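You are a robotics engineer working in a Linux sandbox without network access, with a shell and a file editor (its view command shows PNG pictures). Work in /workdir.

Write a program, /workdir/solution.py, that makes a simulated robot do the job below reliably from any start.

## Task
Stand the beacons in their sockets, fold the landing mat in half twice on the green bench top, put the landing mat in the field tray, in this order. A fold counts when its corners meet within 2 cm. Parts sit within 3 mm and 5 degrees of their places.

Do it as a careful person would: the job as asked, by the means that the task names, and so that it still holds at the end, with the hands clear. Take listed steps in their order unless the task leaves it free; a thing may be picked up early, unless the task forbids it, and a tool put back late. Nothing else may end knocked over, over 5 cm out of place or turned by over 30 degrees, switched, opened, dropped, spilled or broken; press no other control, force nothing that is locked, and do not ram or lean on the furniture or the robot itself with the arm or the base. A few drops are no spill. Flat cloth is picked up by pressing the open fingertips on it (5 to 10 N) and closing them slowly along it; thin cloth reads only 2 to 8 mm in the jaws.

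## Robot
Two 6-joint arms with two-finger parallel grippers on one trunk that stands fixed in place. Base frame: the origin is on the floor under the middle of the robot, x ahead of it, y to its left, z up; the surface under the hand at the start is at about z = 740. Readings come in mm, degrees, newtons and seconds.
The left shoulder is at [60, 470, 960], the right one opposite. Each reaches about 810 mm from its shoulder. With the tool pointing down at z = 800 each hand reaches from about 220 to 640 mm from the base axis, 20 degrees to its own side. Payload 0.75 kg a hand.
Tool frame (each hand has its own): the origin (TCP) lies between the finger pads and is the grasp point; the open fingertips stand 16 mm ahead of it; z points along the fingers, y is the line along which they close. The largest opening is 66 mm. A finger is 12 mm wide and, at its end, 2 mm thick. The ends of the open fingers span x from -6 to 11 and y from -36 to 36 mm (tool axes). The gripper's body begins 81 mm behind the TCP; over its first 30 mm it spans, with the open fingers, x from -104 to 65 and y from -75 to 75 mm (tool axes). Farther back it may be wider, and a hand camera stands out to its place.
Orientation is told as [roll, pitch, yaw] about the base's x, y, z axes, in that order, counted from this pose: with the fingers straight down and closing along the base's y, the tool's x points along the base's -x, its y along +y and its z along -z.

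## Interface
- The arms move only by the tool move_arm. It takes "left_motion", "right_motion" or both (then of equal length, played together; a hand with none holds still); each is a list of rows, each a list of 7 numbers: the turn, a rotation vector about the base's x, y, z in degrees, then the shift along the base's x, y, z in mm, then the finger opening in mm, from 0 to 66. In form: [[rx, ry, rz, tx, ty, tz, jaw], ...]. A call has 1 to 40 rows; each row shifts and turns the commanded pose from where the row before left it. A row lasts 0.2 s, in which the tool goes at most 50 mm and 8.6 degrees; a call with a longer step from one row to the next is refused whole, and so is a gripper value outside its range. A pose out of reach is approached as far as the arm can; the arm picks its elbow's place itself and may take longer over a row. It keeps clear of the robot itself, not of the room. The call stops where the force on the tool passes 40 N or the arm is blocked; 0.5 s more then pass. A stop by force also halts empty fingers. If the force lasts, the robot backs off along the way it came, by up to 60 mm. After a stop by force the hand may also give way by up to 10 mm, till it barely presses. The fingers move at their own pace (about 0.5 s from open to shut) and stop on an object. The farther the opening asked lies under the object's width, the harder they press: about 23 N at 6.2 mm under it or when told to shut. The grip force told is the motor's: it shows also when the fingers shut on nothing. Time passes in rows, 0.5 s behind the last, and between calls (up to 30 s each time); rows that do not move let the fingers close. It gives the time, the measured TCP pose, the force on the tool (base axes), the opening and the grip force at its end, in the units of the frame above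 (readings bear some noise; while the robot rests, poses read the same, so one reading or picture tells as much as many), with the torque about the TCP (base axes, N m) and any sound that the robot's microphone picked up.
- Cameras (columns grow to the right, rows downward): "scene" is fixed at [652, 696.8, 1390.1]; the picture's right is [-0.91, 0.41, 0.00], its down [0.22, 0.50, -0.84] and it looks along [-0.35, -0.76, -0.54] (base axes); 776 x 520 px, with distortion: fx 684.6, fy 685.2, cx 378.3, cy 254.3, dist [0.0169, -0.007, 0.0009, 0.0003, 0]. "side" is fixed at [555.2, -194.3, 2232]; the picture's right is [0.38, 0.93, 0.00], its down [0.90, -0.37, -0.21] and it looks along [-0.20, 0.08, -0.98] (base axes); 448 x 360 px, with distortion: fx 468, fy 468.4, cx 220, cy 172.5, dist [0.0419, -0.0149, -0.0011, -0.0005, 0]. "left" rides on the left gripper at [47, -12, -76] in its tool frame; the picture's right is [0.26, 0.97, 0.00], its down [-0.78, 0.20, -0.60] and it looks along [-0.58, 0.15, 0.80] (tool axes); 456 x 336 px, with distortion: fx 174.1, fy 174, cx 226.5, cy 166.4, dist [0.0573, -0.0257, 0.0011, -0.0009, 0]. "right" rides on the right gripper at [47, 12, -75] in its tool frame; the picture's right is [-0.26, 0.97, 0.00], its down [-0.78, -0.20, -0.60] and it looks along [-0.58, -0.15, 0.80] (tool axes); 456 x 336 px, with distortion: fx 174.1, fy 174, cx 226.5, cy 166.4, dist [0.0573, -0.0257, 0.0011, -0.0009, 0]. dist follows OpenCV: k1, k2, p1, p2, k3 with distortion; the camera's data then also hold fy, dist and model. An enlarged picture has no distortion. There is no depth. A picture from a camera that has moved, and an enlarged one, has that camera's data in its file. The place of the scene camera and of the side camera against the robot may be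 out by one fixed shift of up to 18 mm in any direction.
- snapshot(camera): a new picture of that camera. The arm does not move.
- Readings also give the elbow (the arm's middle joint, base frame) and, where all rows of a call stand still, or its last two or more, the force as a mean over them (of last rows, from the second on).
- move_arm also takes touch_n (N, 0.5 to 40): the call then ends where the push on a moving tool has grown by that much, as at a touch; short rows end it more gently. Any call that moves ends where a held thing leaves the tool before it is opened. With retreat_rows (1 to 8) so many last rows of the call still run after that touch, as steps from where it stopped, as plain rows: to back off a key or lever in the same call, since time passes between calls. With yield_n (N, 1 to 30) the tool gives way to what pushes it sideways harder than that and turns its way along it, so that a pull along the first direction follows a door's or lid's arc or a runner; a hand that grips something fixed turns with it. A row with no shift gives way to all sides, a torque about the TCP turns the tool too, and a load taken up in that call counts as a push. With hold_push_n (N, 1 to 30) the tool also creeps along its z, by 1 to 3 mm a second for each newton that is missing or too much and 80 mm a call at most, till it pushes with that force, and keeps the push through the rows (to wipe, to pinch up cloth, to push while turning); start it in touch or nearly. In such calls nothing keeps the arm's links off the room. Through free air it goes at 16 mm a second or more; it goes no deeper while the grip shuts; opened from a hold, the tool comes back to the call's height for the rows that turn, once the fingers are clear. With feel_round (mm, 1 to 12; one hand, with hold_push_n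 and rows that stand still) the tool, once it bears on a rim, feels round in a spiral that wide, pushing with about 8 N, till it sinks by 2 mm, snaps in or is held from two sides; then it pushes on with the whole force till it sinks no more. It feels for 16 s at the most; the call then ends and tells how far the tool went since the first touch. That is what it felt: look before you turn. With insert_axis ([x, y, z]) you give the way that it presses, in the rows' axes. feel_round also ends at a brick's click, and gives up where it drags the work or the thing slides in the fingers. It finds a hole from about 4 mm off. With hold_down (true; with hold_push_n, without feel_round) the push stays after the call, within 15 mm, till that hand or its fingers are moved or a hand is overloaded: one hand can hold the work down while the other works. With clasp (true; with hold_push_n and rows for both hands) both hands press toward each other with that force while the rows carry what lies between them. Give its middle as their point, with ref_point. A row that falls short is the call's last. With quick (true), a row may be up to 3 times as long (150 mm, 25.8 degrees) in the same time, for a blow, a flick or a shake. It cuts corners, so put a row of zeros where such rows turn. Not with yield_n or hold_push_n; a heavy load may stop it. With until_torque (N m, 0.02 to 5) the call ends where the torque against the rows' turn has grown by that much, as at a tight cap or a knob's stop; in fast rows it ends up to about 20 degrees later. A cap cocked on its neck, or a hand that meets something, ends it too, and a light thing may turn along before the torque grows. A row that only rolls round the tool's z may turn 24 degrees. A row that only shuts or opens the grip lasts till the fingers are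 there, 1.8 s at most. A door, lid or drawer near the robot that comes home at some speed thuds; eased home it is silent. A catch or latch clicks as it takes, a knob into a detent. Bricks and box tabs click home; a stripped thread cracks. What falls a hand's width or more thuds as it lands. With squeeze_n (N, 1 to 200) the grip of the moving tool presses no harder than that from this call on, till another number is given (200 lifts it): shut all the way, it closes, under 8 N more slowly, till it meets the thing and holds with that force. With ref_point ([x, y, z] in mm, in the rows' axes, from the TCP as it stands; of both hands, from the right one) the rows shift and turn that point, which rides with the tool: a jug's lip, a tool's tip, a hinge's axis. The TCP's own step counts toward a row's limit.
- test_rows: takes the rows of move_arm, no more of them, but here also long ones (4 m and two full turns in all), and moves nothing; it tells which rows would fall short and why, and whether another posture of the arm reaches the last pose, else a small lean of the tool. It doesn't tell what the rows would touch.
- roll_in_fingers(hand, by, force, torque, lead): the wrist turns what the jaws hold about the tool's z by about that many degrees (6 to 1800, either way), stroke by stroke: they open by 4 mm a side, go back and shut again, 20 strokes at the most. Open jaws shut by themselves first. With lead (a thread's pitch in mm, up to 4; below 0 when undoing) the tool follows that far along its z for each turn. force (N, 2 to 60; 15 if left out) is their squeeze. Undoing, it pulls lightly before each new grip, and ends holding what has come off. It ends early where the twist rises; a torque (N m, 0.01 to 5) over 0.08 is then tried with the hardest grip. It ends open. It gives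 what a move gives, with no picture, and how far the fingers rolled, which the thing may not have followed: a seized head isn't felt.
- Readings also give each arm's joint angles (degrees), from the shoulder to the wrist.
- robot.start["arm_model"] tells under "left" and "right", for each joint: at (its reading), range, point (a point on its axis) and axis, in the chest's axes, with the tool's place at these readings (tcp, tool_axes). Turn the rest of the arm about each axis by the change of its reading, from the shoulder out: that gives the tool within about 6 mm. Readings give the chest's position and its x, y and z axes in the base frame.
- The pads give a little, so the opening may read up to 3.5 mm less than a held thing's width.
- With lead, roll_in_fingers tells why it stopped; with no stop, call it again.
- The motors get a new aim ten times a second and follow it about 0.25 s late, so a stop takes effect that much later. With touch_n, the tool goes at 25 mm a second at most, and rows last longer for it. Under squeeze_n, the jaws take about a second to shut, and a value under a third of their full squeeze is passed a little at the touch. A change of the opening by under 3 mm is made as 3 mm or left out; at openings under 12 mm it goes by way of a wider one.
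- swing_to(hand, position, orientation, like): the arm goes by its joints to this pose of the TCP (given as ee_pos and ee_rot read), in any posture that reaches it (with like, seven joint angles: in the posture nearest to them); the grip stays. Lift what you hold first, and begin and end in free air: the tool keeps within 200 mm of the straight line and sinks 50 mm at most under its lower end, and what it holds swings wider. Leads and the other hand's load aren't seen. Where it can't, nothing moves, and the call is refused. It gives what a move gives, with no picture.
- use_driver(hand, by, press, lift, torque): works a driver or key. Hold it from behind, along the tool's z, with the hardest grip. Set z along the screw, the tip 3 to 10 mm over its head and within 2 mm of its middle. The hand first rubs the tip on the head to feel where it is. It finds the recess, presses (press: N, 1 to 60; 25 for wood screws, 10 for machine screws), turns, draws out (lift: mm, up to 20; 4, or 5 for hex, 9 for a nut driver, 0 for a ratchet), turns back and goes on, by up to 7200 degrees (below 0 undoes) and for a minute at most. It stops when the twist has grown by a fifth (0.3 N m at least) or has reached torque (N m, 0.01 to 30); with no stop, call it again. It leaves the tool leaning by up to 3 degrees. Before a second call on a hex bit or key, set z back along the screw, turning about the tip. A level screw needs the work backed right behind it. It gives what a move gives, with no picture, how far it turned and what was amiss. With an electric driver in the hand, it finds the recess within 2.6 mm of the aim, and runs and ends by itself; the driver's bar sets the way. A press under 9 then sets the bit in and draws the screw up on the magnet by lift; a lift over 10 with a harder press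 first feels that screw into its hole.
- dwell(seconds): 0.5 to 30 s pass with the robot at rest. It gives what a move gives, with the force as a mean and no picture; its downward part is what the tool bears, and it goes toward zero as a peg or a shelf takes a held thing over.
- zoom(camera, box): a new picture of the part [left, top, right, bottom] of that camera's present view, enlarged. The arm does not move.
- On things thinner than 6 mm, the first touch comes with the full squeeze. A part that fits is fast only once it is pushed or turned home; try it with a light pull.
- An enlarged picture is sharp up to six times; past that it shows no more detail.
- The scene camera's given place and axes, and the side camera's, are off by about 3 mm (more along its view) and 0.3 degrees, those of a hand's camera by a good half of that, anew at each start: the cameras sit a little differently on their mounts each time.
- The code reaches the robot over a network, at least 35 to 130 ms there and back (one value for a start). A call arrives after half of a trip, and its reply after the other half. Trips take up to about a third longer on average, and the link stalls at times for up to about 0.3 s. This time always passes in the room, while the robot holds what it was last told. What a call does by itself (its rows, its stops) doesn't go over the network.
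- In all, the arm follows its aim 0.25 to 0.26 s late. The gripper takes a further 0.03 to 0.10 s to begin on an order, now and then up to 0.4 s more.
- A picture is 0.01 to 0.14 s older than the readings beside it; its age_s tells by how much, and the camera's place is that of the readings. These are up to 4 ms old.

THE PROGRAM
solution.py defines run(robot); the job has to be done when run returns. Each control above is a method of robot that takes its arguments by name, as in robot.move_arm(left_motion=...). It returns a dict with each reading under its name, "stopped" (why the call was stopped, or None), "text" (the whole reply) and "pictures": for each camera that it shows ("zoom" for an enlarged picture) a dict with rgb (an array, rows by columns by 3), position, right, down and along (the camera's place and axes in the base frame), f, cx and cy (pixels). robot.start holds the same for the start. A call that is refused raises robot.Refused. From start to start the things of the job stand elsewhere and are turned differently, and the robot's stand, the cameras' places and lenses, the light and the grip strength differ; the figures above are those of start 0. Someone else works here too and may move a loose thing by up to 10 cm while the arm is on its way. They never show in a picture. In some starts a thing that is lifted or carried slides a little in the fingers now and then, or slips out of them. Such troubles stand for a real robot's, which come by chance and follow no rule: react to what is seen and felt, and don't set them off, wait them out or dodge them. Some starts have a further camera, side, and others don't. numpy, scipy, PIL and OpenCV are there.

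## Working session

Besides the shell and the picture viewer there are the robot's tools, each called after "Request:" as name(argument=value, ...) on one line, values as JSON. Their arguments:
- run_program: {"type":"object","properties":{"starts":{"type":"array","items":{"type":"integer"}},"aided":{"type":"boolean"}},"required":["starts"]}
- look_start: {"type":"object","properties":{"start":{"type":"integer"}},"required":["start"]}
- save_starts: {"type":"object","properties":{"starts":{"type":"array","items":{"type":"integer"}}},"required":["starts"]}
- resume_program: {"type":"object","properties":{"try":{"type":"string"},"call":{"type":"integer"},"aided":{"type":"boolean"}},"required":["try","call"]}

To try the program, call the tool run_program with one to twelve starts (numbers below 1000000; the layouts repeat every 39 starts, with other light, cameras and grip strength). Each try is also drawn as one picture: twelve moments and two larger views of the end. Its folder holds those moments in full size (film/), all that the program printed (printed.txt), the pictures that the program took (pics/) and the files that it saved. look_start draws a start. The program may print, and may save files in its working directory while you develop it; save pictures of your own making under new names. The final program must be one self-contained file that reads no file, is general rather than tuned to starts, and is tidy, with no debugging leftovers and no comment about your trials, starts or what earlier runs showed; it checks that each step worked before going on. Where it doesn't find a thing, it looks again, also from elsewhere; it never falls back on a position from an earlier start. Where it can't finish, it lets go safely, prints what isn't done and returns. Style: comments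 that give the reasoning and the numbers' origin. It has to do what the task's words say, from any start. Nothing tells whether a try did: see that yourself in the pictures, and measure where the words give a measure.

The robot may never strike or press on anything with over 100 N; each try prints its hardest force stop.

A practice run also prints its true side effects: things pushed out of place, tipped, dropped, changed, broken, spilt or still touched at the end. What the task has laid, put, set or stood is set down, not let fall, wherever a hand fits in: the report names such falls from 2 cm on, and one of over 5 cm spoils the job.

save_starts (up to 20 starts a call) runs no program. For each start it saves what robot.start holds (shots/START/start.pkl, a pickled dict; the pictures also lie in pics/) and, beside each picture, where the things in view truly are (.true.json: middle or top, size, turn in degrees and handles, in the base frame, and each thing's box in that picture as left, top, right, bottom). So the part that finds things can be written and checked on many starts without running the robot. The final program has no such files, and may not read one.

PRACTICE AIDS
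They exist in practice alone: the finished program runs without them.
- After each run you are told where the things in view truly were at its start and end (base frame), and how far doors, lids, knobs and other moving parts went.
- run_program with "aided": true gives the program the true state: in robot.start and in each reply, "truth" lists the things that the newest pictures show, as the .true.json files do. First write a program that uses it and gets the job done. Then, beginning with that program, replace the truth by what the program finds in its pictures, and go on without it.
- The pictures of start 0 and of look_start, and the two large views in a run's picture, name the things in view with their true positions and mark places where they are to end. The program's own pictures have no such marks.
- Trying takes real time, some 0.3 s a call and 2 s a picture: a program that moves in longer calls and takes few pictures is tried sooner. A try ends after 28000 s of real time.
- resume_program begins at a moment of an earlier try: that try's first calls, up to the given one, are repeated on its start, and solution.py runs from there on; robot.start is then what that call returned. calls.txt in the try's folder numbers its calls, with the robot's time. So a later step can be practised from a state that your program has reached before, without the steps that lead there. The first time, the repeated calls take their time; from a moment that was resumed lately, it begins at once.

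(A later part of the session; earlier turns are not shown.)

```bash
cd /workdir; cat src/50_pinch.py src/60_fold.py src/05_dev.py
```

```text
# ---------------------------------------------------------------- taking hold of cloth

PINCH_JAWS = 46.0      # narrower pinches only push the cloth together; wider ones crease more of it
OUTSIDE = 4.0          # the outer finger stands on the bench, this far off the edge
INSET = 13.0           # from a corner along its edge: the whole 12 mm finger stays on the cloth
CLOTH = 0.3            # held cloth reads 0.6 mm or more, empty jaws read 0
PUSH = 8.0             # the task's 5 to 10 N
INNER_BEARS = 0.17     # N m: the push on a fingertip 23 mm off the middle gives 0.2 and more


class Hold(NamedTuple):
    """A pinch across an edge of the cloth, `inset` from a corner's tip (0: no corner is near).
    The hand looks along the edge, and comes down with its outer finger lower by `tilt`."""
    tip: np.ndarray
    along: np.ndarray
    inward: np.ndarray
    inset: float = INSET
    lean: float = 0.0
    jaws: float = PINCH_JAWS
    tilt: float = 3.5
    floor: float = BENCH
    on_edge: bool = True
    outside: float = OUTSIDE

    @property
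    def edge(self):
        return self.tip + self.inset * self.along

    @property
    def bite(self):
        """The length of cloth that the pinch takes up."""
        return self.jaws - self.outside

    @property
    def axis(self):
        """Turning about this lowers the inner finger."""
        return at_height(left_of(self.inward), 0)

    def pose(self, height=0.0, more_tilt=0.0):
        middle = self.edge + self.on_edge * (self.jaws / 2 - self.outside) * self.inward
        R = turn(-(self.tilt + more_tilt) * self.axis) @ tool_axes(heading_of(self.along), self.lean)
        return tips_at(at_height(middle, self.floor + height), R)

    def within_reach(self, side):
        """The same pinch with the least lean that lets the arm get there."""
        return min((self._replace(lean=lean) for lean in range(-40, 46, 5)),
                   key=lambda hold: abs(hold.lean) + 20 * max(0, 18 - reach_to_spare(side, hold.pose())))


def corner_near(view, guess, outward, radius):
    """The point of the mat's outline near `guess` that lies farthest `outward`; None if the
    picture doesn't show one with bench round it."""
    plan = Plan([view], guess - 150, guess + 150)
    outline = Mat(plan).outline
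    if outline is None or not (norm(outline - guess) < radius).any():
        return None
    near = outline[norm(outline - guess) < radius]
    tip = near[(near @ outward).argmax()].astype(float)
    save_plan('corner', plan, [outline], [guess, tip]); say('  corner d%d' % DEV['n'], rnd(tip), 'was', rnd(guess))  #DEV
    seen = plan.at(morph(plan.known, cv2.MORPH_ERODE, 3), [tip])[0] > 0.5
    return tip if seen and norm(tip - guess) < radius - 3 else None


def edge_near(view, hold):
    """The hold, shifted so that its outer finger just misses the outermost layer."""
    plan = Plan([view], hold.edge - 110, hold.edge + 110)
    outline = Mat(plan).outline
    if outline is None or not hold.on_edge:
        return hold
    save_plan('edge', plan, [outline], [hold.edge])  #DEV
    across, along = (outline - hold.edge) @ hold.inward, (outline - hold.edge) @ hold.along
    near = (np.abs(along) < 9) & (np.abs(across) < 25) & (plan.at(morph(plan.known, cv2.MORPH_ERODE, 3), outline) > 0.5)
    if near.sum() < 8:
        return hold
    say('  edge d%d off %.1f' % (DEV['n'], np.percentile(across[near], 20)))  #DEV
    return hold._replace(tip=hold.tip + np.percentile(across[near], 20) * hold.inward)


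class Pincher:
    """Pinches edges of the mat with one hand or with both at once."""

    def __init__(self, rig, room):
        self.rig, self.room = rig, room

    def pinch(self, holds, level=True):
        rig = self.rig
        holds = self.come_down(holds)
        self.level(holds) if level else self.press(holds, 3.0)
        if DEV.get('down'): brief(rig, 'DOWN', list(holds)[-1])  #DEV
        rig.play({side: [(np.zeros(3), np.zeros(3), jaw) for jaw in (*(hold.jaws - np.arange(4, 25, 4)), 0, 0)]
                  for side, hold in holds.items()}, hold_push_n=PUSH if level else 3.0, insert_axis=DOWN)
        if DEV.get('down'): brief(rig, 'SHUT %.1f' % rig.opening(list(holds)[-1]), list(holds)[-1])  #DEV
        self.room.forget_mat()
        return holds

    def take(self, holds, level=True):
        """Pinch and ease off the bench. Returns the holds, with the insets as they came out."""
        rig, taken = self.rig, {}
        for attempt in range(3):
            wanted = self.pinch({side: hold for side, hold in holds.items() if side not in taken}, level or attempt > 0)
            insets = {side: (rig.tips(side)[:2] - hold.tip) @ hold.along for side, hold in wanted.items()}
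            weak = [side for side in wanted if rig.readings[side + "_finger_force"] < 12]
            if weak:      # the gripper stopped at the first touch
                rig.play({side: [(np.zeros(3), np.zeros(3), jaw) for jaw in (3.5, 0.0)] for side in weak})
            rig.rise(wanted, 20, 12.0)
            say('PINCH', [(s, rig.opening(s), rig.readings[s + '_finger_force'], rnd(insets[s]), rnd(rig.tips(s))) for s in wanted])  #DEV
            taken.update({side: hold._replace(inset=insets[side]) for side, hold in wanted.items()
                          if rig.opening(side) > CLOTH})
            if len(taken) == len(holds):
                return taken
            holds = {**holds, **wanted}
        raise Trouble("the mat could not be pinched")

    def come_down(self, holds):
        """Close in on the edges by the hands' own pictures. The hands only sink and untilt, since
        the joints' friction shifts a hand whenever it reverses."""
        rig, room = self.rig, self.room
        rig.rise(holds, 70)
        rig.go({side: hold.pose(80, 2) for side, hold in holds.items()}, step=48.0,
               jaws={side: hold.jaws for side, hold in holds.items()}, squeeze_n=20)
        for side, hold in holds.items():
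            view = rig.hand_view(side, room.marks)[0]
            tip = corner_near(view, hold.tip, -np.sign(hold.inset) * hold.along - hold.inward, 60) if hold.inset else None
            holds[side] = edge_near(view, hold) if tip is None else hold._replace(tip=tip)
        rig.go({side: hold.pose(45, 2) for side, hold in holds.items()})
        holds = {side: edge_near(rig.hand_view(side, room.marks)[0], hold) for side, hold in holds.items()}
        for height, tilt in ((28, 1.5), (20, 1.0), (15, 0.5), (12, 0.0)):
            rig.go({side: hold.pose(height, tilt) for side, hold in holds.items()})
        return holds

    def press(self, sides, push=PUSH):
        """The soft arm needs some 25 mm of creep to cross the gap and build up the push."""
        rig = self.rig
        for _ in range(3):
            if not rig.hold_still(sides, 13, hold_push_n=push, hold_down=True, insert_axis=DOWN):
                break

    def level(self, holds):
        """A pinch needs both fingertips down, which takes the closing line level within a degree;
        the readings don't tell it that well. So each hand lands on its outer finger and rolls
        until the torque shows that the inner one bears."""
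        rig = self.rig
        self.press(holds)
        rolls, rolled = dict.fromkeys(holds, 0.7), dict.fromkeys(holds, 0)
        for _ in range(18):
            rig.play({side: [(rolls[side] * hold.axis, np.zeros(3), hold.jaws)] + [(np.zeros(3), np.zeros(3), hold.jaws)] * 2
                      for side, hold in holds.items()}, hold_push_n=PUSH, hold_down=True, insert_axis=DOWN)
            for side, hold in holds.items():
                bears = np.array(rig.readings[side + "_torque"]) @ hold.axis < -INNER_BEARS
                DEV.setdefault('T' + side, []).append((rnd(np.degrees(np.arcsin(rig.pose(side).R[:, 2] @ at_height(hold.inward, 0))), 1), rnd(100 * np.array(rig.readings[side + "_torque"]) @ hold.axis)))  #DEV
                if rolls[side] < 0:
                    rolls[side] = 0.7
                elif rolls[side] and bears:      # at the very first step it may have borne all along
                    rolls[side] = 0.0 if rolled[side] else -3.5
                rolled[side] += 1
            if not any(rolls.values()):
                break
        for side in holds:      # the touch also tells the hand's true height
            say('  LEVEL', side, 'z', rnd(rig.tips(side)[2] - BENCH, 1), 'off', rnd((rig.tips(side)[:2] - holds[side].edge) @ holds[side].inward - holds[side].on_edge * (holds[side].jaws / 2 - holds[side].outside), 1), DEV.pop('T' + side))  #DEV
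            rig.error[side] = rig.error[side].shifted((holds[side].floor - rig.tips(side)[2]) * UP)


# ---------------------------------------------------------------- steps 2 and 3: the mat

FAR_EDGE = 478.0       # x of the spread mat's far edge: the crease then lies clear of the robot's stand
MIDLINE = 72.0         # y of the first fold: both hands can then reach the strip's right end


class Folding:
    """Spreads the mat, folds it twice and takes it to the tray. The mat lies rumpled, with a
    corner turned over, so it is first hung up by its near edge and laid down flat."""

    def __init__(self, rig, room):
        self.rig, self.room = rig, room
        self.pincher = Pincher(rig, room)

    def look(self, *region):
        self.rig.park()
        mat = self.room.look_at_mat(*region)
        if mat.outline is None:
            raise Trouble("the mat was not found")
        return mat

    def move(self, poses, **options):
        """Carry the mat through a list of poses of both hands."""
        self.rig.follow({side: [pose[side] for pose in poses] for side in poses[0]}, **options)
        self.check(poses[0])

    def check(self, sides):
        if any(self.rig.opening(side) < CLOTH for side in sides):
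            raise Trouble("the mat slipped out of the fingers")

    # ---- spreading

    @staticmethod
    def near_holds(mat):
        corners = sorted(sorted(mat.corners(), key=lambda c: c.tip[0])[:2], key=lambda c: -c.tip[1])
        return {side: Hold(c.tip, way(heading_of(c.inward) - 45 * OUTWARD[side]),
                           way(heading_of(c.inward) + 45 * OUTWARD[side]), jaws={'left': 54.0, 'right': PINCH_JAWS}[side]).within_reach(side)
                for side, c in zip(SIDES, corners)}

    def draw_clear(self, mat, holds, lack):
        """Draw the mat away from the robot's stand by a fingertip on its far side; pushing it
        would crease it."""
        rig = self.rig
        far = sorted(sorted(mat.corners(), key=lambda c: c.tip[0])[2:], key=lambda c: -c.tip[1])
        point = far[0].tip + 85 * unit(far[1].tip - far[0].tip) + 26 * unit(holds["left"].tip - far[0].tip)
        pull = unit(sum(max(lack[side], 0) * unit(point - holds[side].tip) for side in SIDES))
        pull = at_height(pull * (max(lack.values()) + 22) / pull[0], 0)
        point = at_height(point, BENCH + 1)
        pose = tips_at(point, reaching("left", point + pull, tool_axes(heading_of(point - SHOULDER["left"]))).R)
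        rig.go({"left": pose.shifted(100 * UP)}, step=48.0, jaws={"left": 14})
        rig.hand_view("left", self.room.marks)
        for height in (45, 16):
            rig.go({"left": pose.shifted(height * UP)})
        rig.hold_still(["left"], 10, hold_push_n=4, insert_axis=DOWN)
        rig.go({"left": rig.pose("left").shifted(pull)}, step=10.0, hold_push_n=4, insert_axis=DOWN)
        rig.rise(["left"], 80, 30.0)
        say('PREDRAG', rnd(list(lack.values())), rnd(point), rnd(pull))  #DEV

    def take_near_edge(self):
        for _ in range(4):
            mat = self.look()
            holds = self.near_holds(mat)
            lack = {side: 9 - stand_clearance(hold.pose()) for side, hold in holds.items()}
            if max(lack.values()) < 0:
                return self.pincher.take(holds)
            self.draw_clear(mat, holds, lack)
        raise Trouble("the mat lies too close to the robot")

    def spread(self, span):
        """Hang the mat up, far out, and draw it toward the robot so that it lands edge first.
        Returns its far corners."""
        rig = self.rig

        def both(x, height, slack=0.0):
            return {side: reaching(side, np.array([x, MIDLINE + out * (span - slack) / 2, BENCH + height]),
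                                   tool_axes(-90 * out)) for side, out in OUTWARD.items()}

        self.move([{side: rig.pose(side).shifted([30, 0, 130]) for side in SIDES}], step=30.0)
        self.move([both(420, 300, 20), both(490, 375, 10), both(590, 365)], step=30.0)
        rig.hold_still(SIDES, 5)
        self.move([both(487, 285), both(390, 220), both(262, 105)], step=25.0)
        dev_state(rig, 'LAID', (350, -160), (600, 340))  #DEV
        far = {}
        for side, out in OUTWARD.items():
            guess = np.array([FAR_EDGE + 30, MIDLINE + out * (MAT / 2 - 5)])
            tips = (corner_near(rig.fixed_view(name, box(guess - 120, guess + 120)), guess, np.array([1.0, out]), 90)
                    for name in rig.fixed)
            far[side] = next((tip for tip in tips if tip is not None), guess)
        draw = {side: np.array([np.clip(FAR_EDGE - far[side][0], -55, 0), 0.0]) for side in SIDES}
        say('FAR', rnd(list(far.values())), 'draw', rnd(list(draw.values())))  #DEV
        self.move([{side: rig.pose(side).shifted(at_height(draw[side], 0)) for side in SIDES}], step=20.0)
        return {side: far[side] + draw[side] for side in SIDES}

    # ---- folding

    def fold_over(self, targets, reach, over):
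        """Lay the held edge down `reach` beyond the crease that is to form, along an arc about it.
        `targets` are the far corners, each with its way out, for the hands that look for them;
        `over(back, height)` gives both poses that far short of where they are to let go."""
        rig = self.rig

        def arc(angle):
            forward, height = (reach - 10) * way(angle)
            return reach - forward, height

        for points, radius in (((arc(100), arc(80)), 70), ((arc(50),), 45), (((30, 54),), 22)):
            self.move([over(*point) for point in points], step=22.0)
            for side, (guess, outward) in targets.items():
                tip = corner_near(rig.hand_view(side)[0], guess, outward, radius)
                targets[side] = guess if tip is None else tip, outward
                say('AIM', side, tip is not None, rnd(targets[side][0]), 'nearest true', rnd(min(own()[:, :2] - targets[side][0], key=norm)))  #DEV
        self.move([over(14, 25)], step=18.0)
        self.move([over(3, 13)])
        rig.settle(over(0, 9), within=2.5, degrees=2, tries=2)
        self.check(SIDES)
        dev_state(rig, 'BEFORE', hands=list(targets)); say('  aim', rnd([t[0] for t in targets.values()]), 'off', rnd([rig.pose(s).p - over(0, 9)[s].p for s in SIDES]))  #DEV
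        rig.set_jaws(dict.fromkeys(SIDES, 10))
        if DEV['wipe']:
            rig.go(over(-DEV['wipe'], 9), step=9.0)
        rig.rise(SIDES, 70, 20.0)
        dev_state(rig, 'LET', hands=list(targets))  #DEV

    def fold_once(self):
        holds = self.take_near_edge()
        insets = {side: hold.inset + 1 for side, hold in holds.items()}
        span = MAT + 2 - sum(insets.values())
        far = self.spread(span - 3)
        targets = {side: (far[side], np.array([1.0, out])) for side, out in OUTWARD.items()}

        def along():
            return unit(targets["left"][0] - targets["right"][0])

        def over(back, height):
            extra = max(0.0, norm(targets["left"][0] - targets["right"][0]) - sum(insets.values()) - span) / 2
            return {side: reaching(side, at_height(targets[side][0] - out * (insets[side] + extra) * along()
                                                   + (back + holds[side].bite - 2) * left_of(along()), BENCH + height),
                                   tool_axes(heading_of(-out * along()))) for side, out in OUTWARD.items()}

        self.fold_over(targets, MAT / 2 - holds["left"].bite + 2, over)
        for side in ("right", "left"):
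            smooth(self.rig, self.room, Stroke(side, targets[side][0], -left_of(along()), -OUTWARD[side] * along(),
                                               MAT / 2, holds[side].bite, DEV['lane']))

    def end_holds(self, strip):
        """The strip is only 180 mm wide. The right hand stands on its open corner; the left leans
        in from the robot's side to the crease, as far as it takes to clear the right."""
        corners = sorted((c.tip for c in strip.corners()), key=lambda p: p[1])
        (crease, pair), far_end = sorted(corners[:2], key=lambda p: p[0]), corners[2:]
        lengthwise = unit(sum(far_end) - crease - pair)
        across = -left_of(lengthwise)

        def holds(left, right):
            return {"left": Hold(crease + 15 * across, across, lengthwise, 0.0, left, DEV['jaws2'], outside=3.0),
                    "right": Hold(pair, across, lengthwise, -15.0, right, DEV['jaws2'], outside=3.0)}

        def margin(holds):
            poses = {side: hold.pose() for side, hold in holds.items()}
            return min(gap_between(*poses.values()) - 10, stand_clearance(poses["left"]),
                       *(reach_to_spare(*item) + 5 for item in poses.items()), 16)

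        holds = max((holds(left, right) for right in range(0, -21, -4) for left in range(16, 43, 2)), key=margin)
        say('F2 holds', rnd([h.edge for h in holds.values()]), [h.lean for h in holds.values()], 'gap', rnd(gap_between(holds["left"].pose(), holds["right"].pose())), 'spare', rnd([reach_to_spare(s, holds[s].pose()) for s in SIDES]), 'stand', rnd(stand_clearance(holds['left'].pose())))  #DEV
        return holds

    def fold_again(self, strip):
        """The right hand cannot reach the strip's left end, so the strip is first drawn to the right."""
        rig = self.rig
        holds = self.end_holds(strip)
        rig.go({side: hold.pose(130).shifted([0, 110 * OUTWARD[side], 0]) for side, hold in holds.items()}, step=48.0)
        DEV['down'] = True  #DEV
        holds = self.pincher.take(holds)
        DEV['down'] = False; brief(rig, 'EASED', 'right')  #DEV
        hold, grip = holds["right"], rig.tips("right")[:2]
        width = (grip - rig.tips("left")[:2]) @ hold.along
        offsets = {"left": -0.985 * width * hold.along, "right": 0.0}

        def both(point, height):
            return {side: reaching(side, at_height(point + offsets[side], BENCH + height),
                                   tool_axes(heading_of(hold.along), holds[side].lean), sideways=True) for side in SIDES}

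        drawn = grip - (grip[1] + 165) * hold.inward
        self.move([both((grip + drawn) / 2, 55), both(drawn, 100)], step=20.0)
        dev_state(rig, 'DRAWN', hands=['right'])  #DEV
        targets = {"right": (drawn + 255 * hold.inward - hold.inset * hold.along, hold.inward + hold.along)}
        self.fold_over(targets, MAT / 2 - hold.bite + 2, lambda back, height: both(
            targets["right"][0] + hold.inset * hold.along - (back + hold.bite - 2) * hold.inward, height))
        corner = targets["right"][0]
        smooth(rig, self.room, Stroke("left", corner, hold.inward, -hold.along, MAT / 2, hold.bite, DEV['lane']))
        dev_state(rig, 'F2a', hands=['left']); report('F2a=')  #DEV
        DEV['passes'] = 1  #DEV
        smooth(rig, self.room, Stroke("left", corner - MAT / 2 * hold.along, hold.inward, hold.along, MAT / 2, hold.bite, 16.0))

    def squeeze(self, tip, inward, by, floor=BENCH, sides=SIDES):
        """With the outer finger on a corner that stands out, close the fingers by `by`."""
        rig, jaws = self.rig, float(np.clip(by + 12, 46, 62))
        options = [(side, Hold(tip + jaws / 2 * inward, sense * left_of(inward), inward, 0.0, jaws=jaws, floor=floor, on_edge=False).within_reach(side))
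                   for side in sides for sense in (1, -1) if sense * left_of(inward) @ unit(tip - SHOULDER[side][:2]) > -0.3]
        side, hold = min(options, key=lambda o: abs(o[1].lean) + 20 * max(0, 18 - reach_to_spare(o[0], o[1].pose())))
        self.pincher.level(self.pincher.come_down({side: hold}))
        brief(rig, 'DOWN %s %s %.0f' % (side, rnd(inward, 2), jaws), side)  #DEV
        rest = max(jaws - by, 12.0)
        rig.play({side: [(np.zeros(3), np.zeros(3), jaw) for jaw in (*np.arange(jaws - 4, rest + 2, -4), rest, rest, rest)]},
                 hold_push_n=PUSH, insert_axis=DOWN)
        brief(rig, 'SHUT %.0f' % rig.opening(side), side)  #DEV
        rig.rise([side], 70, 20.0)
        self.room.forget_mat()

    # ---- into the tray

    def stow(self, packet, outward):
        """Taken by its last crease, the packet trails with its layers in place."""
        rig, room = self.rig, self.room
        corners = sorted((c.tip for c in packet.corners()), key=lambda p: p @ outward)
        near, far = sorted(corners[:2], key=lambda p: -p @ left_of(outward))
        along = way(heading_of(outward) - 90 + np.clip(wrap(heading_of(far - near) - heading_of(outward) + 90), -25, 25))
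        inward = left_of(along)
        depth = (np.mean(corners[2:], 0) - (near + far) / 2) @ inward
        room.look_at_tray()
        share, path = DEV['stow']
        grip = near + share * (far - near)
        self.pincher.take({"right": Hold(grip, along, inward, 0.0, jaws=32.0, tilt=0.0, outside=6.0).within_reach("right")}, level=False)
        tray = room.tray

        def at(ahead, left, height, yaw=0):
            return {"right": tips_at(at_height(tray.middle + ahead * tray.ahead + left * left_of(tray.ahead), BENCH + height), tool_axes(heading_of(tray.ahead) + yaw))}

        dev_state(rig, 'SPINE'); report('S0=')  #DEV
        rig.rise(["right"], 22)
        for number, point in enumerate(path):
            self.move([at(*point)], step=15.0)
            c = rig.tips('right')[:2] + [0, 70]; dev_state(rig, 'W%d' % number, c - 150, c + 150); report('W%d=' % number)  #DEV
        rig.settle(at(*path[-1][:2], 14, *path[-1][3:]), within=3, degrees=2)
        rig.set_jaws({"right": 20})
        rig.rise(["right"], 90, 20.0)
import pickle, os, time, re
DEV = dict(calls=0, n=0, truth=None, quiet=False)
def rnd(v, k=0):
    import numpy as np
    v = np.round(np.asarray(v, float), k)
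    return (v.astype(int) if k == 0 else v).tolist()
def say(*a):
    with open('log.txt', 'a') as f: print(*a, file=f)
def log_move(rig, rows, options):
    r = rig.readings; out = []
    for h in rows:
        P = rig.pose(h); e = Rotation.from_matrix(P.R @ FINGERS_DOWN).as_euler('xyz', degrees=True)
        out.append(('%s %s %s F%s o%.1f g%.0f' % (h[0], rnd(P.p, 1), rnd(e, 1), rnd(r[h + '_force']), r[h + '_opening'], r[h + '_finger_force'])).replace(', ', ','))
    DEV['calls'] += 1
    n = len(next(iter(rows.values())))
    if r['clock'] - DEV.get('clock', 0) < 0.2 * n + 0.3 or 'short' in r['text'] or 'left the' in r['text']: say('  TEXT', n, 'rows:', ' / '.join(l for l in r['text'].splitlines() if not re.match(r'(left_|right_|chest|clock)', l))[:400])
    DEV['clock'] = r['clock']
    say(' %d t=%.0f' % (DEV['calls'], r['clock']), ' | '.join(out), ' '.join(k for k in options if k != 'insert_axis'), (r['stopped'] or '')[:110], r.get('sound') or '')
def log_truth(reply):
    DEV['calls'] += 1
    t = reply.get('truth')
    if t:
        t = t['things'] if isinstance(t, dict) else t
        DEV['truth'] = t
        for m in t:
            if m['name'] == 'landing mat' and m['own_corners'] != DEV.get('mat'):
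                DEV['mat'] = m['own_corners']; say('  TRUE mat', rnd(m['own_corners']), 'top', m['top_z'], 'open', m['lies_open'])
def log_fit(rig, side, view, marks, fit):
    say(('  fit d%d %s %s %s sd%s %d/%d' % (DEV['n'] + 1, side, rnd(fit.turn, 1), rnd(fit.shift), rnd(fit.spread[:3], 1) + rnd(fit.spread[3:]), fit.met.sum(), fit.in_sight.sum())).replace(', ', ','))
    im = view.rgb.copy(); uv = marks_in_picture(view, marks)[1]
    for (u, v), ok in zip(uv[fit.in_sight], fit.met[fit.in_sight]): cv2.circle(im, (int(round(u)), int(round(v))), 1, (0, 0, 255) if ok else (255, 0, 255), -1)
    save('fit_' + side, im)
def save(name, im):
    DEV['n'] += 1
    cv2.imwrite('d%03d_%s.png' % (DEV['n'], name), np.clip(im, 0, 255).astype(np.uint8)[..., ::-1])
def save_plan(name, plan, lines=(), dots=()):
    im = np.clip(plan.rgb, 0, 255).astype(np.uint8)
    for l in lines: cv2.polylines(im, [np.round(np.asarray(l) - plan.low).astype(np.int32)], False, (0, 255, 255), 1)
    for d in dots: cv2.circle(im, tuple(int(x) for x in np.round(np.asarray(d)[:2] - plan.low)), 3, (255, 0, 255), -1)
    save(name, im.transpose(1, 0, 2)[::-1, ::-1])
def log_dome(view, foot, uv, offset):
    if norm(foot - view.eye) > 400: return
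    say('  dome d%d' % (DEV['n'] + 1), rnd(foot, 1), 'n', len(offset), 'rms %.2f' % np.sqrt(np.mean(offset**2)))
    if DEV['quiet']: return
    im = cv2.resize(view.rgb, None, fx=2, fy=2, interpolation=cv2.INTER_CUBIC)
    cv2.polylines(im, [np.round(silhouette(view, foot + BEACON) * 2 + 0.5).astype(np.int32)], True, (0, 255, 255), 1)
    for u, v in uv: cv2.circle(im, (int(round(2 * u + .5)), int(round(2 * v + .5))), 1, (0, 0, 255), -1)
    save('dome', im)
def own():
    """True corners in the program's frame."""
    t = np.array(DEV['mat'], float); (y0, d0), (y1, d1) = DEV['frame']
    t[:, :2] += d0 + np.outer((t[:, 1] - y0) / (y1 - y0), d1 - d0); t[:, 2] -= 740
    return t
def set_frame(room, mat):
    ty = min((-445, -495, -545), key=lambda y: abs(y - room.tray.origin[1])); c0 = np.array(DEV['mat'][0][:2])
    seen = min((c.tip for c in mat.corners()), key=lambda p: np.linalg.norm(p - c0)); d0 = room.tray.origin - [273, ty]
    DEV['frame'] = (ty, d0), (c0[1], (seen - c0 + d0) / 2 if np.linalg.norm(seen - c0 - d0) < 14 else d0); say('frame', rnd(d0), rnd(seen - c0))
def keep(tag, rig, views, **extra):
    DEV['k'] = DEV.get('k', 0) + 1
    d = dict(views=[{k: v for k, v in w.__dict__.items() if k not in ('smooth', 'masks', 'levels')} for w in views], own=own() if 'frame' in DEV and 'mat' in DEV else None,
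             tips={s: rig.tips(s) for s in SIDES}, R={s: rig.pose(s).R for s in SIDES}, **extra)
    pickle.dump(d, open('k%02d_%s.pkl' % (DEV['k'], tag), 'wb'))
def spread(t): return max(np.linalg.norm(p - q) for p in t for q in t)
def opened(): return [m for m in DEV['truth'] if m['name'] == 'landing mat'][0]['lies_open']
def dev_state(rig, tag, low=None, high=None, hands=()):
    views = [rig.fixed_view(n, box(low, high)) for n in rig.fixed] if low is not None else []
    views += [rig.hand_view(s)[0] for s in hands]
    if not views: views = [rig.fixed_view(next(iter(rig.fixed)))]
    keep(tag, rig, views); t = own()
    say(tag, rnd(t), 'tips', rnd([rig.tips(s) - [0, 0, 740] for s in SIDES]), 'far %d' % norm(t[2] - t[3]), 'open', opened())
def report(tag):
    t = own(); say(tag, rnd(t - [*t[:, :2].mean(0), 0]), 'at', rnd(t[:, :2].mean(0)), 'spread', rnd(spread(t)), 'flat', rnd(spread(t[:, :2])), 'open', opened())
LAY = {0: [235, 317], 1: [301, 219], 2: [263, 219], 3: [249, 216], 4: [242, 228], 5: [283, 242], 6: [208, 274], 7: [300, 297], 8: [257, 231], 9: [269, 239], 10: [345, 335], 11: [281, 293], 12: [201, 255], 13: [211, 231], 14: [307, 235], 15: [272, 247], 16: [251, 296], 17: [324, 262], 18: [315, 384], 19: [282, 221], 20: [311, 267], 21: [257, 369], 22: [222, 349], 23: [212, 223], 24: [341, 282], 25: [266, 253], 26: [334, 302], 27: [250, 227], 28: [202, 240], 29: [334, 375], 30: [252, 274], 31: [259, 214], 32: [218, 221], 33: [268, 329], 34: [344, 340], 35: [261, 271], 36: [222, 293], 37: [350, 337], 38: [238, 198]}
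def which(robot):
    t = robot.start['truth']; t = t['things'] if isinstance(t, dict) else t
    c = np.array([m for m in t if m['name'] == 'landing mat'][0]['own_corners'])[0, :2]
    return min(LAY, key=lambda k: norm(c - LAY[k]))
def brief(rig, tag, side):
    rig.hand_view(side); t = own(); say('  ' + tag, rnd(t - [*rig.tips(side)[:2], 0]), 'tips', rnd(rig.tips(side) - [0, 0, 740]), 'spread', rnd(spread(t)))
```

```bash
cd /workdir; cat src/10_geometry.py src/30_rig.py src/35_room.py src/25_mat.py
```

```text
import copy
import itertools
import re
from functools import cached_property
from typing import NamedTuple

import cv2
import numpy as np
from scipy.spatial.transform import Rotation

# Lengths are in mm, angles in degrees, forces in N; places are in the base frame.
BENCH = 740.0            # height of the bench top, from the task
TIP = 16.0               # the fingertips stand this far ahead of the TCP
WIDE = 66.0              # largest opening
UPPER_ARM, FOREARM, WRIST = 305.8, 300.0, 199.7   # link lengths, from the arm model
SHOULDER = {"left": np.array([60.0, 470.0, 960.0]), "right": np.array([60.0, -470.0, 960.0])}
STAND_FRONT, STAND_TOP = 173.0, 846.0             # the robot's own stand, triangulated in pictures
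FINGERS_DOWN = np.diag([-1.0, 1.0, -1.0])         # tool axes at roll = pitch = yaw = 0
UP = np.array([0.0, 0.0, 1.0])


class Pose(NamedTuple):
    """Place of a TCP and the tool's axes (as columns)."""
    p: np.ndarray
    R: np.ndarray

    def shifted(self, by):
        return Pose(self.p + by, self.R)


def unit(v):
    v = np.asarray(v, float)
    return v / max(np.linalg.norm(v), 1e-9)


def norm(v):
    return np.linalg.norm(v, axis=-1)


def at_height(xy, z):
    return np.array([xy[0], xy[1], z], float)


def way(angle):
    """Level unit vector (x, y) of a heading."""
    return np.array([np.cos(np.radians(angle)), np.sin(np.radians(angle))])


def heading_of(v):
    return float(np.degrees(np.arctan2(v[1], v[0])))


def wrap(angle):
    return (angle + 180.0) % 360.0 - 180.0


def left_of(v):
    """The (x, y) vector or vectors turned a quarter turn to the left."""
    return np.stack([-v[..., 1], v[..., 0]], -1)


def turn(vector):
    return Rotation.from_rotvec(vector, degrees=True).as_matrix()


def turn_vector(R):
    return Rotation.from_matrix(R).as_rotvec(degrees=True)


def tool_axes(heading, lean=0.0):
    """Fingers down, the hand camera looking toward `heading`, the fingertips leaning that way by
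    `lean`. The lean is about the closing line, so both fingertips stay at one height."""
    return Rotation.from_euler("yz", [-lean, heading], degrees=True).as_matrix() @ FINGERS_DOWN


def tips_at(point, R):
    """The pose that has the middle between the fingertips at `point`."""
    return Pose(np.asarray(point, float) - TIP * R[:, 2], R)


def reach_to_spare(side, pose):
    """How much farther out the wrist could go. Joint 2 ends with the upper arm 9 degrees above
    level, which shortens the reach for wrists below that line."""
    d = pose.p - WRIST * pose.R[:, 2] - SHOULDER[side]
    out = np.hypot(d[0], d[1])
    if d[2] > out * np.tan(np.radians(9.0)):
        return UPPER_ARM + FOREARM - np.hypot(out, d[2])
    elbow = UPPER_ARM * way(9.0)
    if out < elbow[0]:
        return FOREARM
    return FOREARM - np.hypot(out - elbow[0], d[2] - elbow[1])


def reaching(side, point, R, sideways=False):
    """The pose with the fingertips at `point` and the axes R, tipped away from the shoulder (or
    only along y) by as little as brings it well within reach."""
    axis = at_height(-left_of(unit((point - SHOULDER[side])[:2] * [not sideways, 1])), 0)
    poses = [tips_at(point, turn(tilt * axis) @ R) for tilt in range(0, 57, 4)]
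    return next((pose for pose in poses if reach_to_spare(side, pose) > 20), poses[-1])


# The hand's bulk as boxes in tool axes: finger rail, hand camera, the housing opposite it, wrist.
HAND_BOXES = np.array([[(-35, -76, -125), (30, 76, -81)], [(30, -32, -100), (66, 32, -60)],
                       [(-104, -28, -150), (-35, 28, -81)], [(-40, -45, -230), (40, 45, -125)]], float)
HAND = np.array([corner for low, high in HAND_BOXES for corner in itertools.product(*zip(low, high))])


def stand_clearance(pose):
    corners = pose.p + HAND @ pose.R.T
    return np.maximum(corners[:, 0] - STAND_FRONT, corners[:, 2] - STAND_TOP).min()


def gap_between(a, b):
    """The gap between two hands, from a grid of points in each to the boxes of the other."""
    grid = np.array(list(itertools.product(np.linspace(0, 1, 6), repeat=3)))
    body = np.vstack([low + (high - low) * grid for low, high in HAND_BOXES])

    def one_way(a, b):
        points = ((a.p + body @ a.R.T - b.p) @ b.R)[:, None]
        return norm(points - np.clip(points, HAND_BOXES[:, 0], HAND_BOXES[:, 1])).min()
    return min(one_way(a, b), one_way(b, a))


def elbow_of(side, pose):
    """The elbow's place (elbow up) for a pose."""
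    d = pose.p - WRIST * pose.R[:, 2] - SHOULDER[side]
    out, far = np.hypot(d[0], d[1]), min(norm(d), UPPER_ARM + FOREARM - 1)
    rise = np.arctan2(d[2], out) + np.arccos((UPPER_ARM**2 + far**2 - FOREARM**2) / (2 * UPPER_ARM * far))
    return SHOULDER[side] + UPPER_ARM * at_height(np.cos(rise) * d[:2] / out, np.sin(rise))


def arm_balls(side, pose):
    """Balls (x, y, z, radius) that cover an arm, to tell what it hides from a camera."""
    wrist, elbow = pose.p - WRIST * pose.R[:, 2], elbow_of(side, pose)
    balls = [(*(a + (b - a) * t), 55.0)
             for a, b in ((SHOULDER[side] - 110 * UP, SHOULDER[side]), (SHOULDER[side], elbow), (elbow, wrist))
             for t in np.linspace(0, 1, 8)]
    hand = [(0, 0, -170, 55), (0, 0, -120, 55), (0, 50, -100, 50), (0, -50, -100, 50), (-75, 0, -120, 55),
            (45, 0, -85, 32), (0, 35, -50, 42), (0, -35, -50, 42), (0, 25, -5, 30), (0, -25, -5, 30)]
    return np.array(balls + [(*(pose.p + pose.R @ ball[:3]), ball[3]) for ball in hand])


def hidden(eye, points, balls):
    """Which points an eye cannot see for the balls or for the robot's stand."""
    d = points - eye
    far = norm(d)
    d = d / far[:, None]
    out = np.zeros(len(points), bool)
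    for *middle, radius in balls:
        to = np.array(middle) - eye
        along = d @ to
        out |= (along > 0) & (along < far + radius) & (to @ to - along**2 < radius**2)
    if eye[2] > STAND_TOP:
        crossing = eye[0] + d[:, 0] * (STAND_TOP - eye[2]) / np.minimum(d[:, 2], -1e-6)
        out |= crossing < STAND_FRONT + 4
    return out


# ---------------------------------------------------------------- the robot

SIDES = ("left", "right")
OUTWARD = {"left": 1, "right": -1}
LOST = "the held thing left the tool"      # two reasons for which the robot ends a call
SHORT = "out of reach"


class Trouble(Exception):
    """A step did not work; the text says which."""


class Rig:
    """The arms and cameras. Poses given to it and taken from it are true poses in the frame of
    the main fixed camera; it keeps, for each hand, how far the readings lie from those."""

    def __init__(self, robot):
        self.robot = robot
        self.readings = robot.start
        pictures = robot.start["pictures"]
        if "scene" not in pictures: pictures = {n: robot.snapshot(camera=n)["pictures"][n] for n in ("side", "scene")}  #DEV
        if "clock" not in robot.start: self.readings = robot.dwell(seconds=0.5)  #DEV
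        self.fixed = {name: View(pictures[name]) for name in ("side", "scene") if name in pictures}
        self.fixed_fits = {}
        self.jaw = dict.fromkeys(SIDES, WIDE)
        self.error = {side: Pose(np.zeros(3), np.eye(3)) for side in SIDES}
        self.located = dict.fromkeys(SIDES, False)

    def read_pose(self, side):
        R = Rotation.from_euler("xyz", self.readings[side + "_ee_rot"], degrees=True).as_matrix() @ FINGERS_DOWN
        return Pose(np.array(self.readings[side + "_ee_pos"], float), R)

    def pose(self, side):
        read, error = self.read_pose(side), self.error[side]
        return Pose(read.p + error.p, error.R @ read.R)

    def tips(self, side):
        pose = self.pose(side)
        return pose.p + TIP * pose.R[:, 2]

    def opening(self, side):
        return self.readings[side + "_opening"]

    def play(self, rows, **options):
        """One call of move_arm with rows of (turn, shift, jaw) for each hand; returns why it ended early."""
        motions = {side + "_motion": [[*map(float, w), *map(float, d), float(jaw)] for w, d, jaw in some]
                   for side, some in rows.items()}
        self.readings = self.robot.move_arm(**motions, **options)
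        for side, some in rows.items():
            self.jaw[side] = some[-1][2]
        log_move(self, rows, options)  #DEV
        return self.readings["stopped"] or next((why for why in (LOST, SHORT) if why in self.readings["text"]), None)

    def follow(self, paths, step=40.0, jaws=None, **options):
        """Move the hands together through lists of poses, `step` mm a row at the most. Rows are
        reckoned from the measured pose, so the joints' lag does not pile up. A pose out of reach
        ends the robot's call; the path then goes on with the next one."""
        last = {side: self.pose(side) for side in paths}
        rows, legs_done = {side: [] for side in paths}, []
        jaws = {**self.jaw, **(jaws or {})}
        for number, goals in enumerate(zip(*paths.values()), 1):
            legs = {side: (turn_vector(goal.R @ last[side].R.T), goal.p - last[side].p)
                    for side, goal in zip(paths, goals)}
            count = int(max(max(norm(w) / 8.0, norm(d) / step) for w, d in legs.values())) + 1
            for side, (w, d) in legs.items():
                rows[side] += [(w / count, d / count, jaws[side])] * count
            legs_done += [number] * count
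            last = dict(zip(paths, goals))
        for first in range(0, len(legs_done), 40):
            why = self.play({side: some[first:first + 40] for side, some in rows.items()}, **options)
            if why == SHORT:
                row = re.search(r"row (\d+)", self.readings["text"])
                done = legs_done[min(first + (int(row.group(1)) if row else 40), len(legs_done)) - 1]
                return self.follow({side: path[done:] for side, path in paths.items()}, step, jaws, **options)
            if why:
                return why
        return None

    def go(self, goals, **options):
        return self.follow({side: [goal] for side, goal in goals.items()}, **options)

    def go_apart(self, goals, **options):
        """Both hands to new poses, well apart while they turn."""
        wide = {side: np.array([0.0, 90.0 * OUTWARD[side], 0.0]) for side in SIDES}
        return self.follow({side: [self.pose(side).shifted(wide[side]), goal.shifted(wide[side]), goal]
                            for side, goal in goals.items()}, step=48.0, **options)

    def settle(self, goals, within=1.5, degrees=0.5, tries=3):
        """Joint friction leaves the tool short of its aim; repeating the rest closes in on it."""
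        for _ in range(tries):
            off = {side: goal for side, goal in goals.items()
                   if norm(goal.p - self.pose(side).p) > within
                   or norm(turn_vector(goal.R @ self.pose(side).R.T)) > degrees}
            if not off or self.go(off):
                break

    def set_jaws(self, jaws, **options):
        return self.play({side: [(np.zeros(3), np.zeros(3), jaw)] for side, jaw in jaws.items()}, **options)

    def hold_still(self, sides, rows, **options):
        return self.play({side: [(np.zeros(3), np.zeros(3), self.jaw[side])] * rows for side in sides}, **options)

    def rise(self, sides, height, step=25.0):
        """Straight up until the fingertips are that high over the bench. After a press the command
        lies up to 30 mm under the tool, and a call ends when something comes off the fingers, so
        one move may not get there."""
        goals = {side: self.pose(side).shifted((BENCH + height - self.tips(side)[2]) * UP) for side in sides}
        for _ in range(4):
            low = {side: goal for side, goal in goals.items() if self.pose(side).p[2] < goal.p[2] - 3 - height / 8}
            if not low:
                break
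            self.go(low, step=step)

    def lift(self, sides, by, step=25.0):
        self.rise(sides, min(self.tips(side)[2] for side in sides) - BENCH + by, step)

    def park(self, sides=SIDES):
        """Straight up, then out beside the shoulders, where the arms hide nothing on the bench."""
        for _ in range(3):
            paths = {}
            for side in sides:
                now, out = self.pose(side), np.sign(SHOULDER[side][1])
                goal = Pose(np.array([235.0, 625.0 * out, 1050.0]), tool_axes(0))
                if norm(goal.p - now.p) > 40:
                    up = now.shifted(UP * max(0.0, 900.0 - now.p[2]))
                    via = Pose(np.array([340.0, 420.0 * out, 1030.0]), goal.R) if now.p[1] * out < 420 else goal
                    paths[side] = [up, via, goal]
            if paths:
                self.follow(paths, step=48.0)

    def balls(self, sides=SIDES):
        return np.vstack([arm_balls(side, self.pose(side)) for side in sides])

    def fixed_view(self, name, around=None):
        """A new picture from a fixed camera, enlarged on the points `around` if given."""
        if around is None:
            reply = self.robot.snapshot(camera=name)
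            view = View(reply["pictures"][name], name)
        else:
            whole = self.fixed[name]
            uv = np.clip(whole.project(around), 0, whole.size)
            half = np.clip((np.ptp(uv, axis=0) / whole.size).max(), 1 / 6, 1) * whole.size / 2
            middle = np.clip((uv.min(0) + uv.max(0)) / 2, half, whole.size - half)
            reply = self.robot.zoom(camera=name, box=[int(x) for x in (*(middle - half), *(middle + half))])
            view = View(reply["pictures"]["zoom"], name)
        log_truth(reply)  #DEV
        if name in self.fixed_fits:
            fit = self.fixed_fits[name]
            view.correct(turn(fit.turn), fit.shift, view.eye)
        view.blind = arm_shadow(view, self.balls())
        return view

    def hand_view(self, side, marks=None, load=None):
        """A new picture from a hand's camera, and the fit that places it among the marks. A good
        fit renews the hand's error: readings are off by up to 6 degrees and, with the fixed
        camera's own shift, 20 mm; from pose to pose that changes by about 1.5 degrees and 4 mm."""
        reply = self.robot.snapshot(camera=side)
        view = View(reply["pictures"][side], side)
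        log_truth(reply)  #DEV
        read, error = self.read_pose(side), self.error[side]
        shadow = finger_shadow(view, read, self.opening(side))
        view.correct(error.R, error.p, read.p)
        view.blind = shadow | arm_shadow(view, self.balls([s for s in SIDES if s != side]))
        if marks is None:
            return view, None
        if load is not None:
            view.blind |= shadow_of(view, load)
        pivot, doubt = read.p + error.p, (1.5, 4.0) if self.located[side] else (4.0, 10.0)
        fit = locate(view, marks, pivot, doubt)
        if fit.met.sum() < 0.6 * fit.in_sight.sum():     # perhaps caught on the wrong edges
            others = [locate(view, marks, pivot, doubt, first=first) for first in doubt[0] * np.r_[np.eye(3), -np.eye(3)]]
            fit = max([fit] + others, key=lambda f: f.met.sum())
        good = fit.met.sum() >= max(20, 0.3 * fit.in_sight.sum())
        if good:
            view.correct(turn(fit.turn), fit.shift, pivot)
            self.error[side] = Pose(error.p + fit.shift, turn(fit.turn) @ error.R)
            self.located[side] = True
        log_fit(self, side + ('' if good else '_BAD'), view, marks, fit)  #DEV
        return view, fit if good else None


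# ---------------------------------------------------------------- what lies where

def box(low, high, z=BENCH):
    return np.array([(x, y, z) for x in (low[0], high[0]) for y in (low[1], high[1])], float)


class Room:
    """What the cameras last showed of the bench, the tray, the beacons and the mat."""

    def __init__(self, rig):
        self.rig = rig
        self.main = next(iter(rig.fixed))
        self.bench = self.cloth = np.zeros((0, 7))
        self.tray, self.beacons = None, []

    @property
    def marks(self):
        return np.vstack([self.bench, self.cloth] + ([self.tray.marks()] if self.tray else []))

    def forget_mat(self):
        """Once the mat has been touched, its old edges would mislead the hands' cameras."""
        self.cloth = self.cloth[:0]

    def survey(self):
        rig = self.rig
        rig.park()
        whole = rig.fixed_view(self.main)
        self.bench = bench_marks(whole)
        self.cloth = edge_marks(whole, ORANGE, 9.0)
        for name in rig.fixed:
            if name != self.main:
                other = rig.fixed_view(name)
                rig.fixed_fits[name] = locate(other, self.marks, other.eye, (0.5, 15.0), (20, 12, 8, 5, 4))
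                other.correct(turn(rig.fixed_fits[name].turn), rig.fixed_fits[name].shift, other.eye)  #DEV
                log_fit(rig, name, other, self.marks, rig.fixed_fits[name])  #DEV
        self.look_at_tray()

    def views_of(self, low, high, marks):
        """Pictures of a part of the bench, one after another for as long as more are asked for:
        from the fixed cameras, then from the right hand held high over it."""
        for name in self.rig.fixed:
            yield self.rig.fixed_view(name, box(low, high))
        for y in (-480.0, -250.0):
            self.rig.go({"right": Pose(np.array([340.0, y, 1040.0]), tool_axes(0, -15))}, step=48.0)
            yield self.rig.hand_view("right", marks)[0]

    def look_at_tray(self):
        low, high = (150, -800), (600, -150)
        for view in self.views_of(low, high, np.vstack([self.bench, self.cloth])):
            tray = find_tray(view, low, high)
            if tray and view.name in self.rig.fixed:
                view = self.rig.fixed_view(view.name, box(tray.middle - 200, tray.middle + 160))
            tray = tray and fit_tray(view, tray)
            if tray:
                self.tray = tray
                say('tray', view.name, rnd(tray.origin, 1), rnd(heading_of(tray.ahead), 1))  #DEV
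                return
        raise Trouble("the field tray was not found")

    def look_at_beacons(self):
        self.beacons = []
        for view in self.views_of((170, -800), (800, 100), self.marks):
            for foot in find_domes(view):
                if all(norm(foot - other) > 30 for other in self.beacons):
                    fitted = fit_dome(view, foot + 4 * UP * self.tray.covers(foot), 0.5)
                    self.beacons.append(foot if fitted is None else fitted)
            if len(self.beacons) >= 3:
                break
        say('beacons', rnd(self.beacons))  #DEV

    def free_spot(self, near):
        """The place on bare bench, 55 mm from everything, that is nearest to `near`."""
        low, high = near - 200, near + 200
        plan = Plan([self.rig.fixed_view(name, box(low, high)) for name in self.rig.fixed], low, high)
        spots = np.argwhere(morph(plan.masks[GREEN] | ~plan.known, cv2.MORPH_ERODE, 55))[:, ::-1] + plan.low
        spots = spots[(spots[:, 0] > 280) & ~self.tray.covers(spots, 55)]
        return at_height(spots[norm(spots - near).argmin()] if len(spots) else near, BENCH)

    def look_at_mat(self, low=(150, -250), high=(800, 600)):
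        views = [self.rig.fixed_view(name, box(low, high)) for name in self.rig.fixed]
        self.cloth = edge_marks(views[0], ORANGE, 9.0)
        mat = Mat(Plan(views, low, high))
        if mat.outline is not None: save_plan('mat', mat.plan, [mat.outline], [c.tip for c in mat.corners()]); say('mat', rnd([c.tip for c in mat.corners()]), 'area %.2f' % (mat.area / MAT**2), mat.whole)  #DEV
        return mat


# ---------------------------------------------------------------- the mat in a plan

MAT = 360.0      # the mat's side and the width of its dark hem, measured in enlarged pictures
HEM = 8.0


class Corner(NamedTuple):
    """A corner of the mat's outline: its tip and the directions of its two edges. Seen from the
    tip, `port` is the edge on the left."""
    tip: np.ndarray
    port: np.ndarray
    starboard: np.ndarray

    @property
    def inward(self):
        return unit(self.port + self.starboard)


class Mat:
    """The mat's outline in a plan: the largest orange patch with its print and its hem."""

    def __init__(self, plan):
        self.plan = plan
        self.outline = None
        count, labels, stats, _ = cv2.connectedComponentsWithStats(
            morph(morph(plan.masks[ORANGE], cv2.MORPH_OPEN, 1), cv2.MORPH_CLOSE, 12).astype(np.uint8))
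        if count < 2 or stats[1:, cv2.CC_STAT_AREA].max() < 2000:
            return
        cloth = labels == 1 + stats[1:, cv2.CC_STAT_AREA].argmax()
        # At a square corner the hem reaches 1.4 times its width beyond the orange.
        hem = morph(cloth, cv2.MORPH_DILATE, int(1.5 * HEM) + 2) & ~plan.masks[GREEN] & ~plan.masks[AMBER] & plan.known
        rim = max(cv2.findContours(morph(cloth | hem, cv2.MORPH_OPEN, 1).astype(np.uint8), cv2.RETR_EXTERNAL,
                                   cv2.CHAIN_APPROX_NONE)[0], key=cv2.contourArea)
        if cv2.contourArea(rim, True) < 0:
            rim = rim[::-1]
        self.mask = cv2.fillPoly(np.zeros(cloth.shape, np.uint8), [rim], 1) > 0
        self.outline = rim[:, 0] + plan.low     # counterclockwise
        self.area = float(self.mask.sum())
        self.middle = np.argwhere(self.mask).mean(0)[::-1] + plan.low
        self.whole = not (morph(self.mask, cv2.MORPH_DILATE, 4) & ~plan.known).any()

    def corners(self):
        """The four corners of the largest quadrilateral in the outline, counterclockwise."""
        hull = np.sort(cv2.convexHull(self.outline.astype(np.float32), returnPoints=False)[:, 0])
        points = self.outline[hull]
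        best, picked = -1.0, None
        for i in range(len(points)):
            for j in range(i + 2, len(points)):
                height = (points - points[i]) @ left_of(points[j] - points[i])
                if np.ptp(height) > best:
                    best, picked = np.ptp(height), (i, j, height.argmin(), height.argmax())
        return [self.corner_at(hull[k]) for k in sorted(picked)]

    def corner_at(self, index):
        n = len(self.outline)
        tip = self.outline[index]
        edges = []
        for sense in (-1, 1):
            run = self.outline[(index + sense * np.arange(1, 70)) % n]
            run = run[(norm(run - tip) > 6) & (norm(run - tip) < 50)]
            edges.append(unit(run.mean(0) - tip) if len(run) else unit(self.middle - tip))
        return Corner(tip.astype(float), *edges)
```

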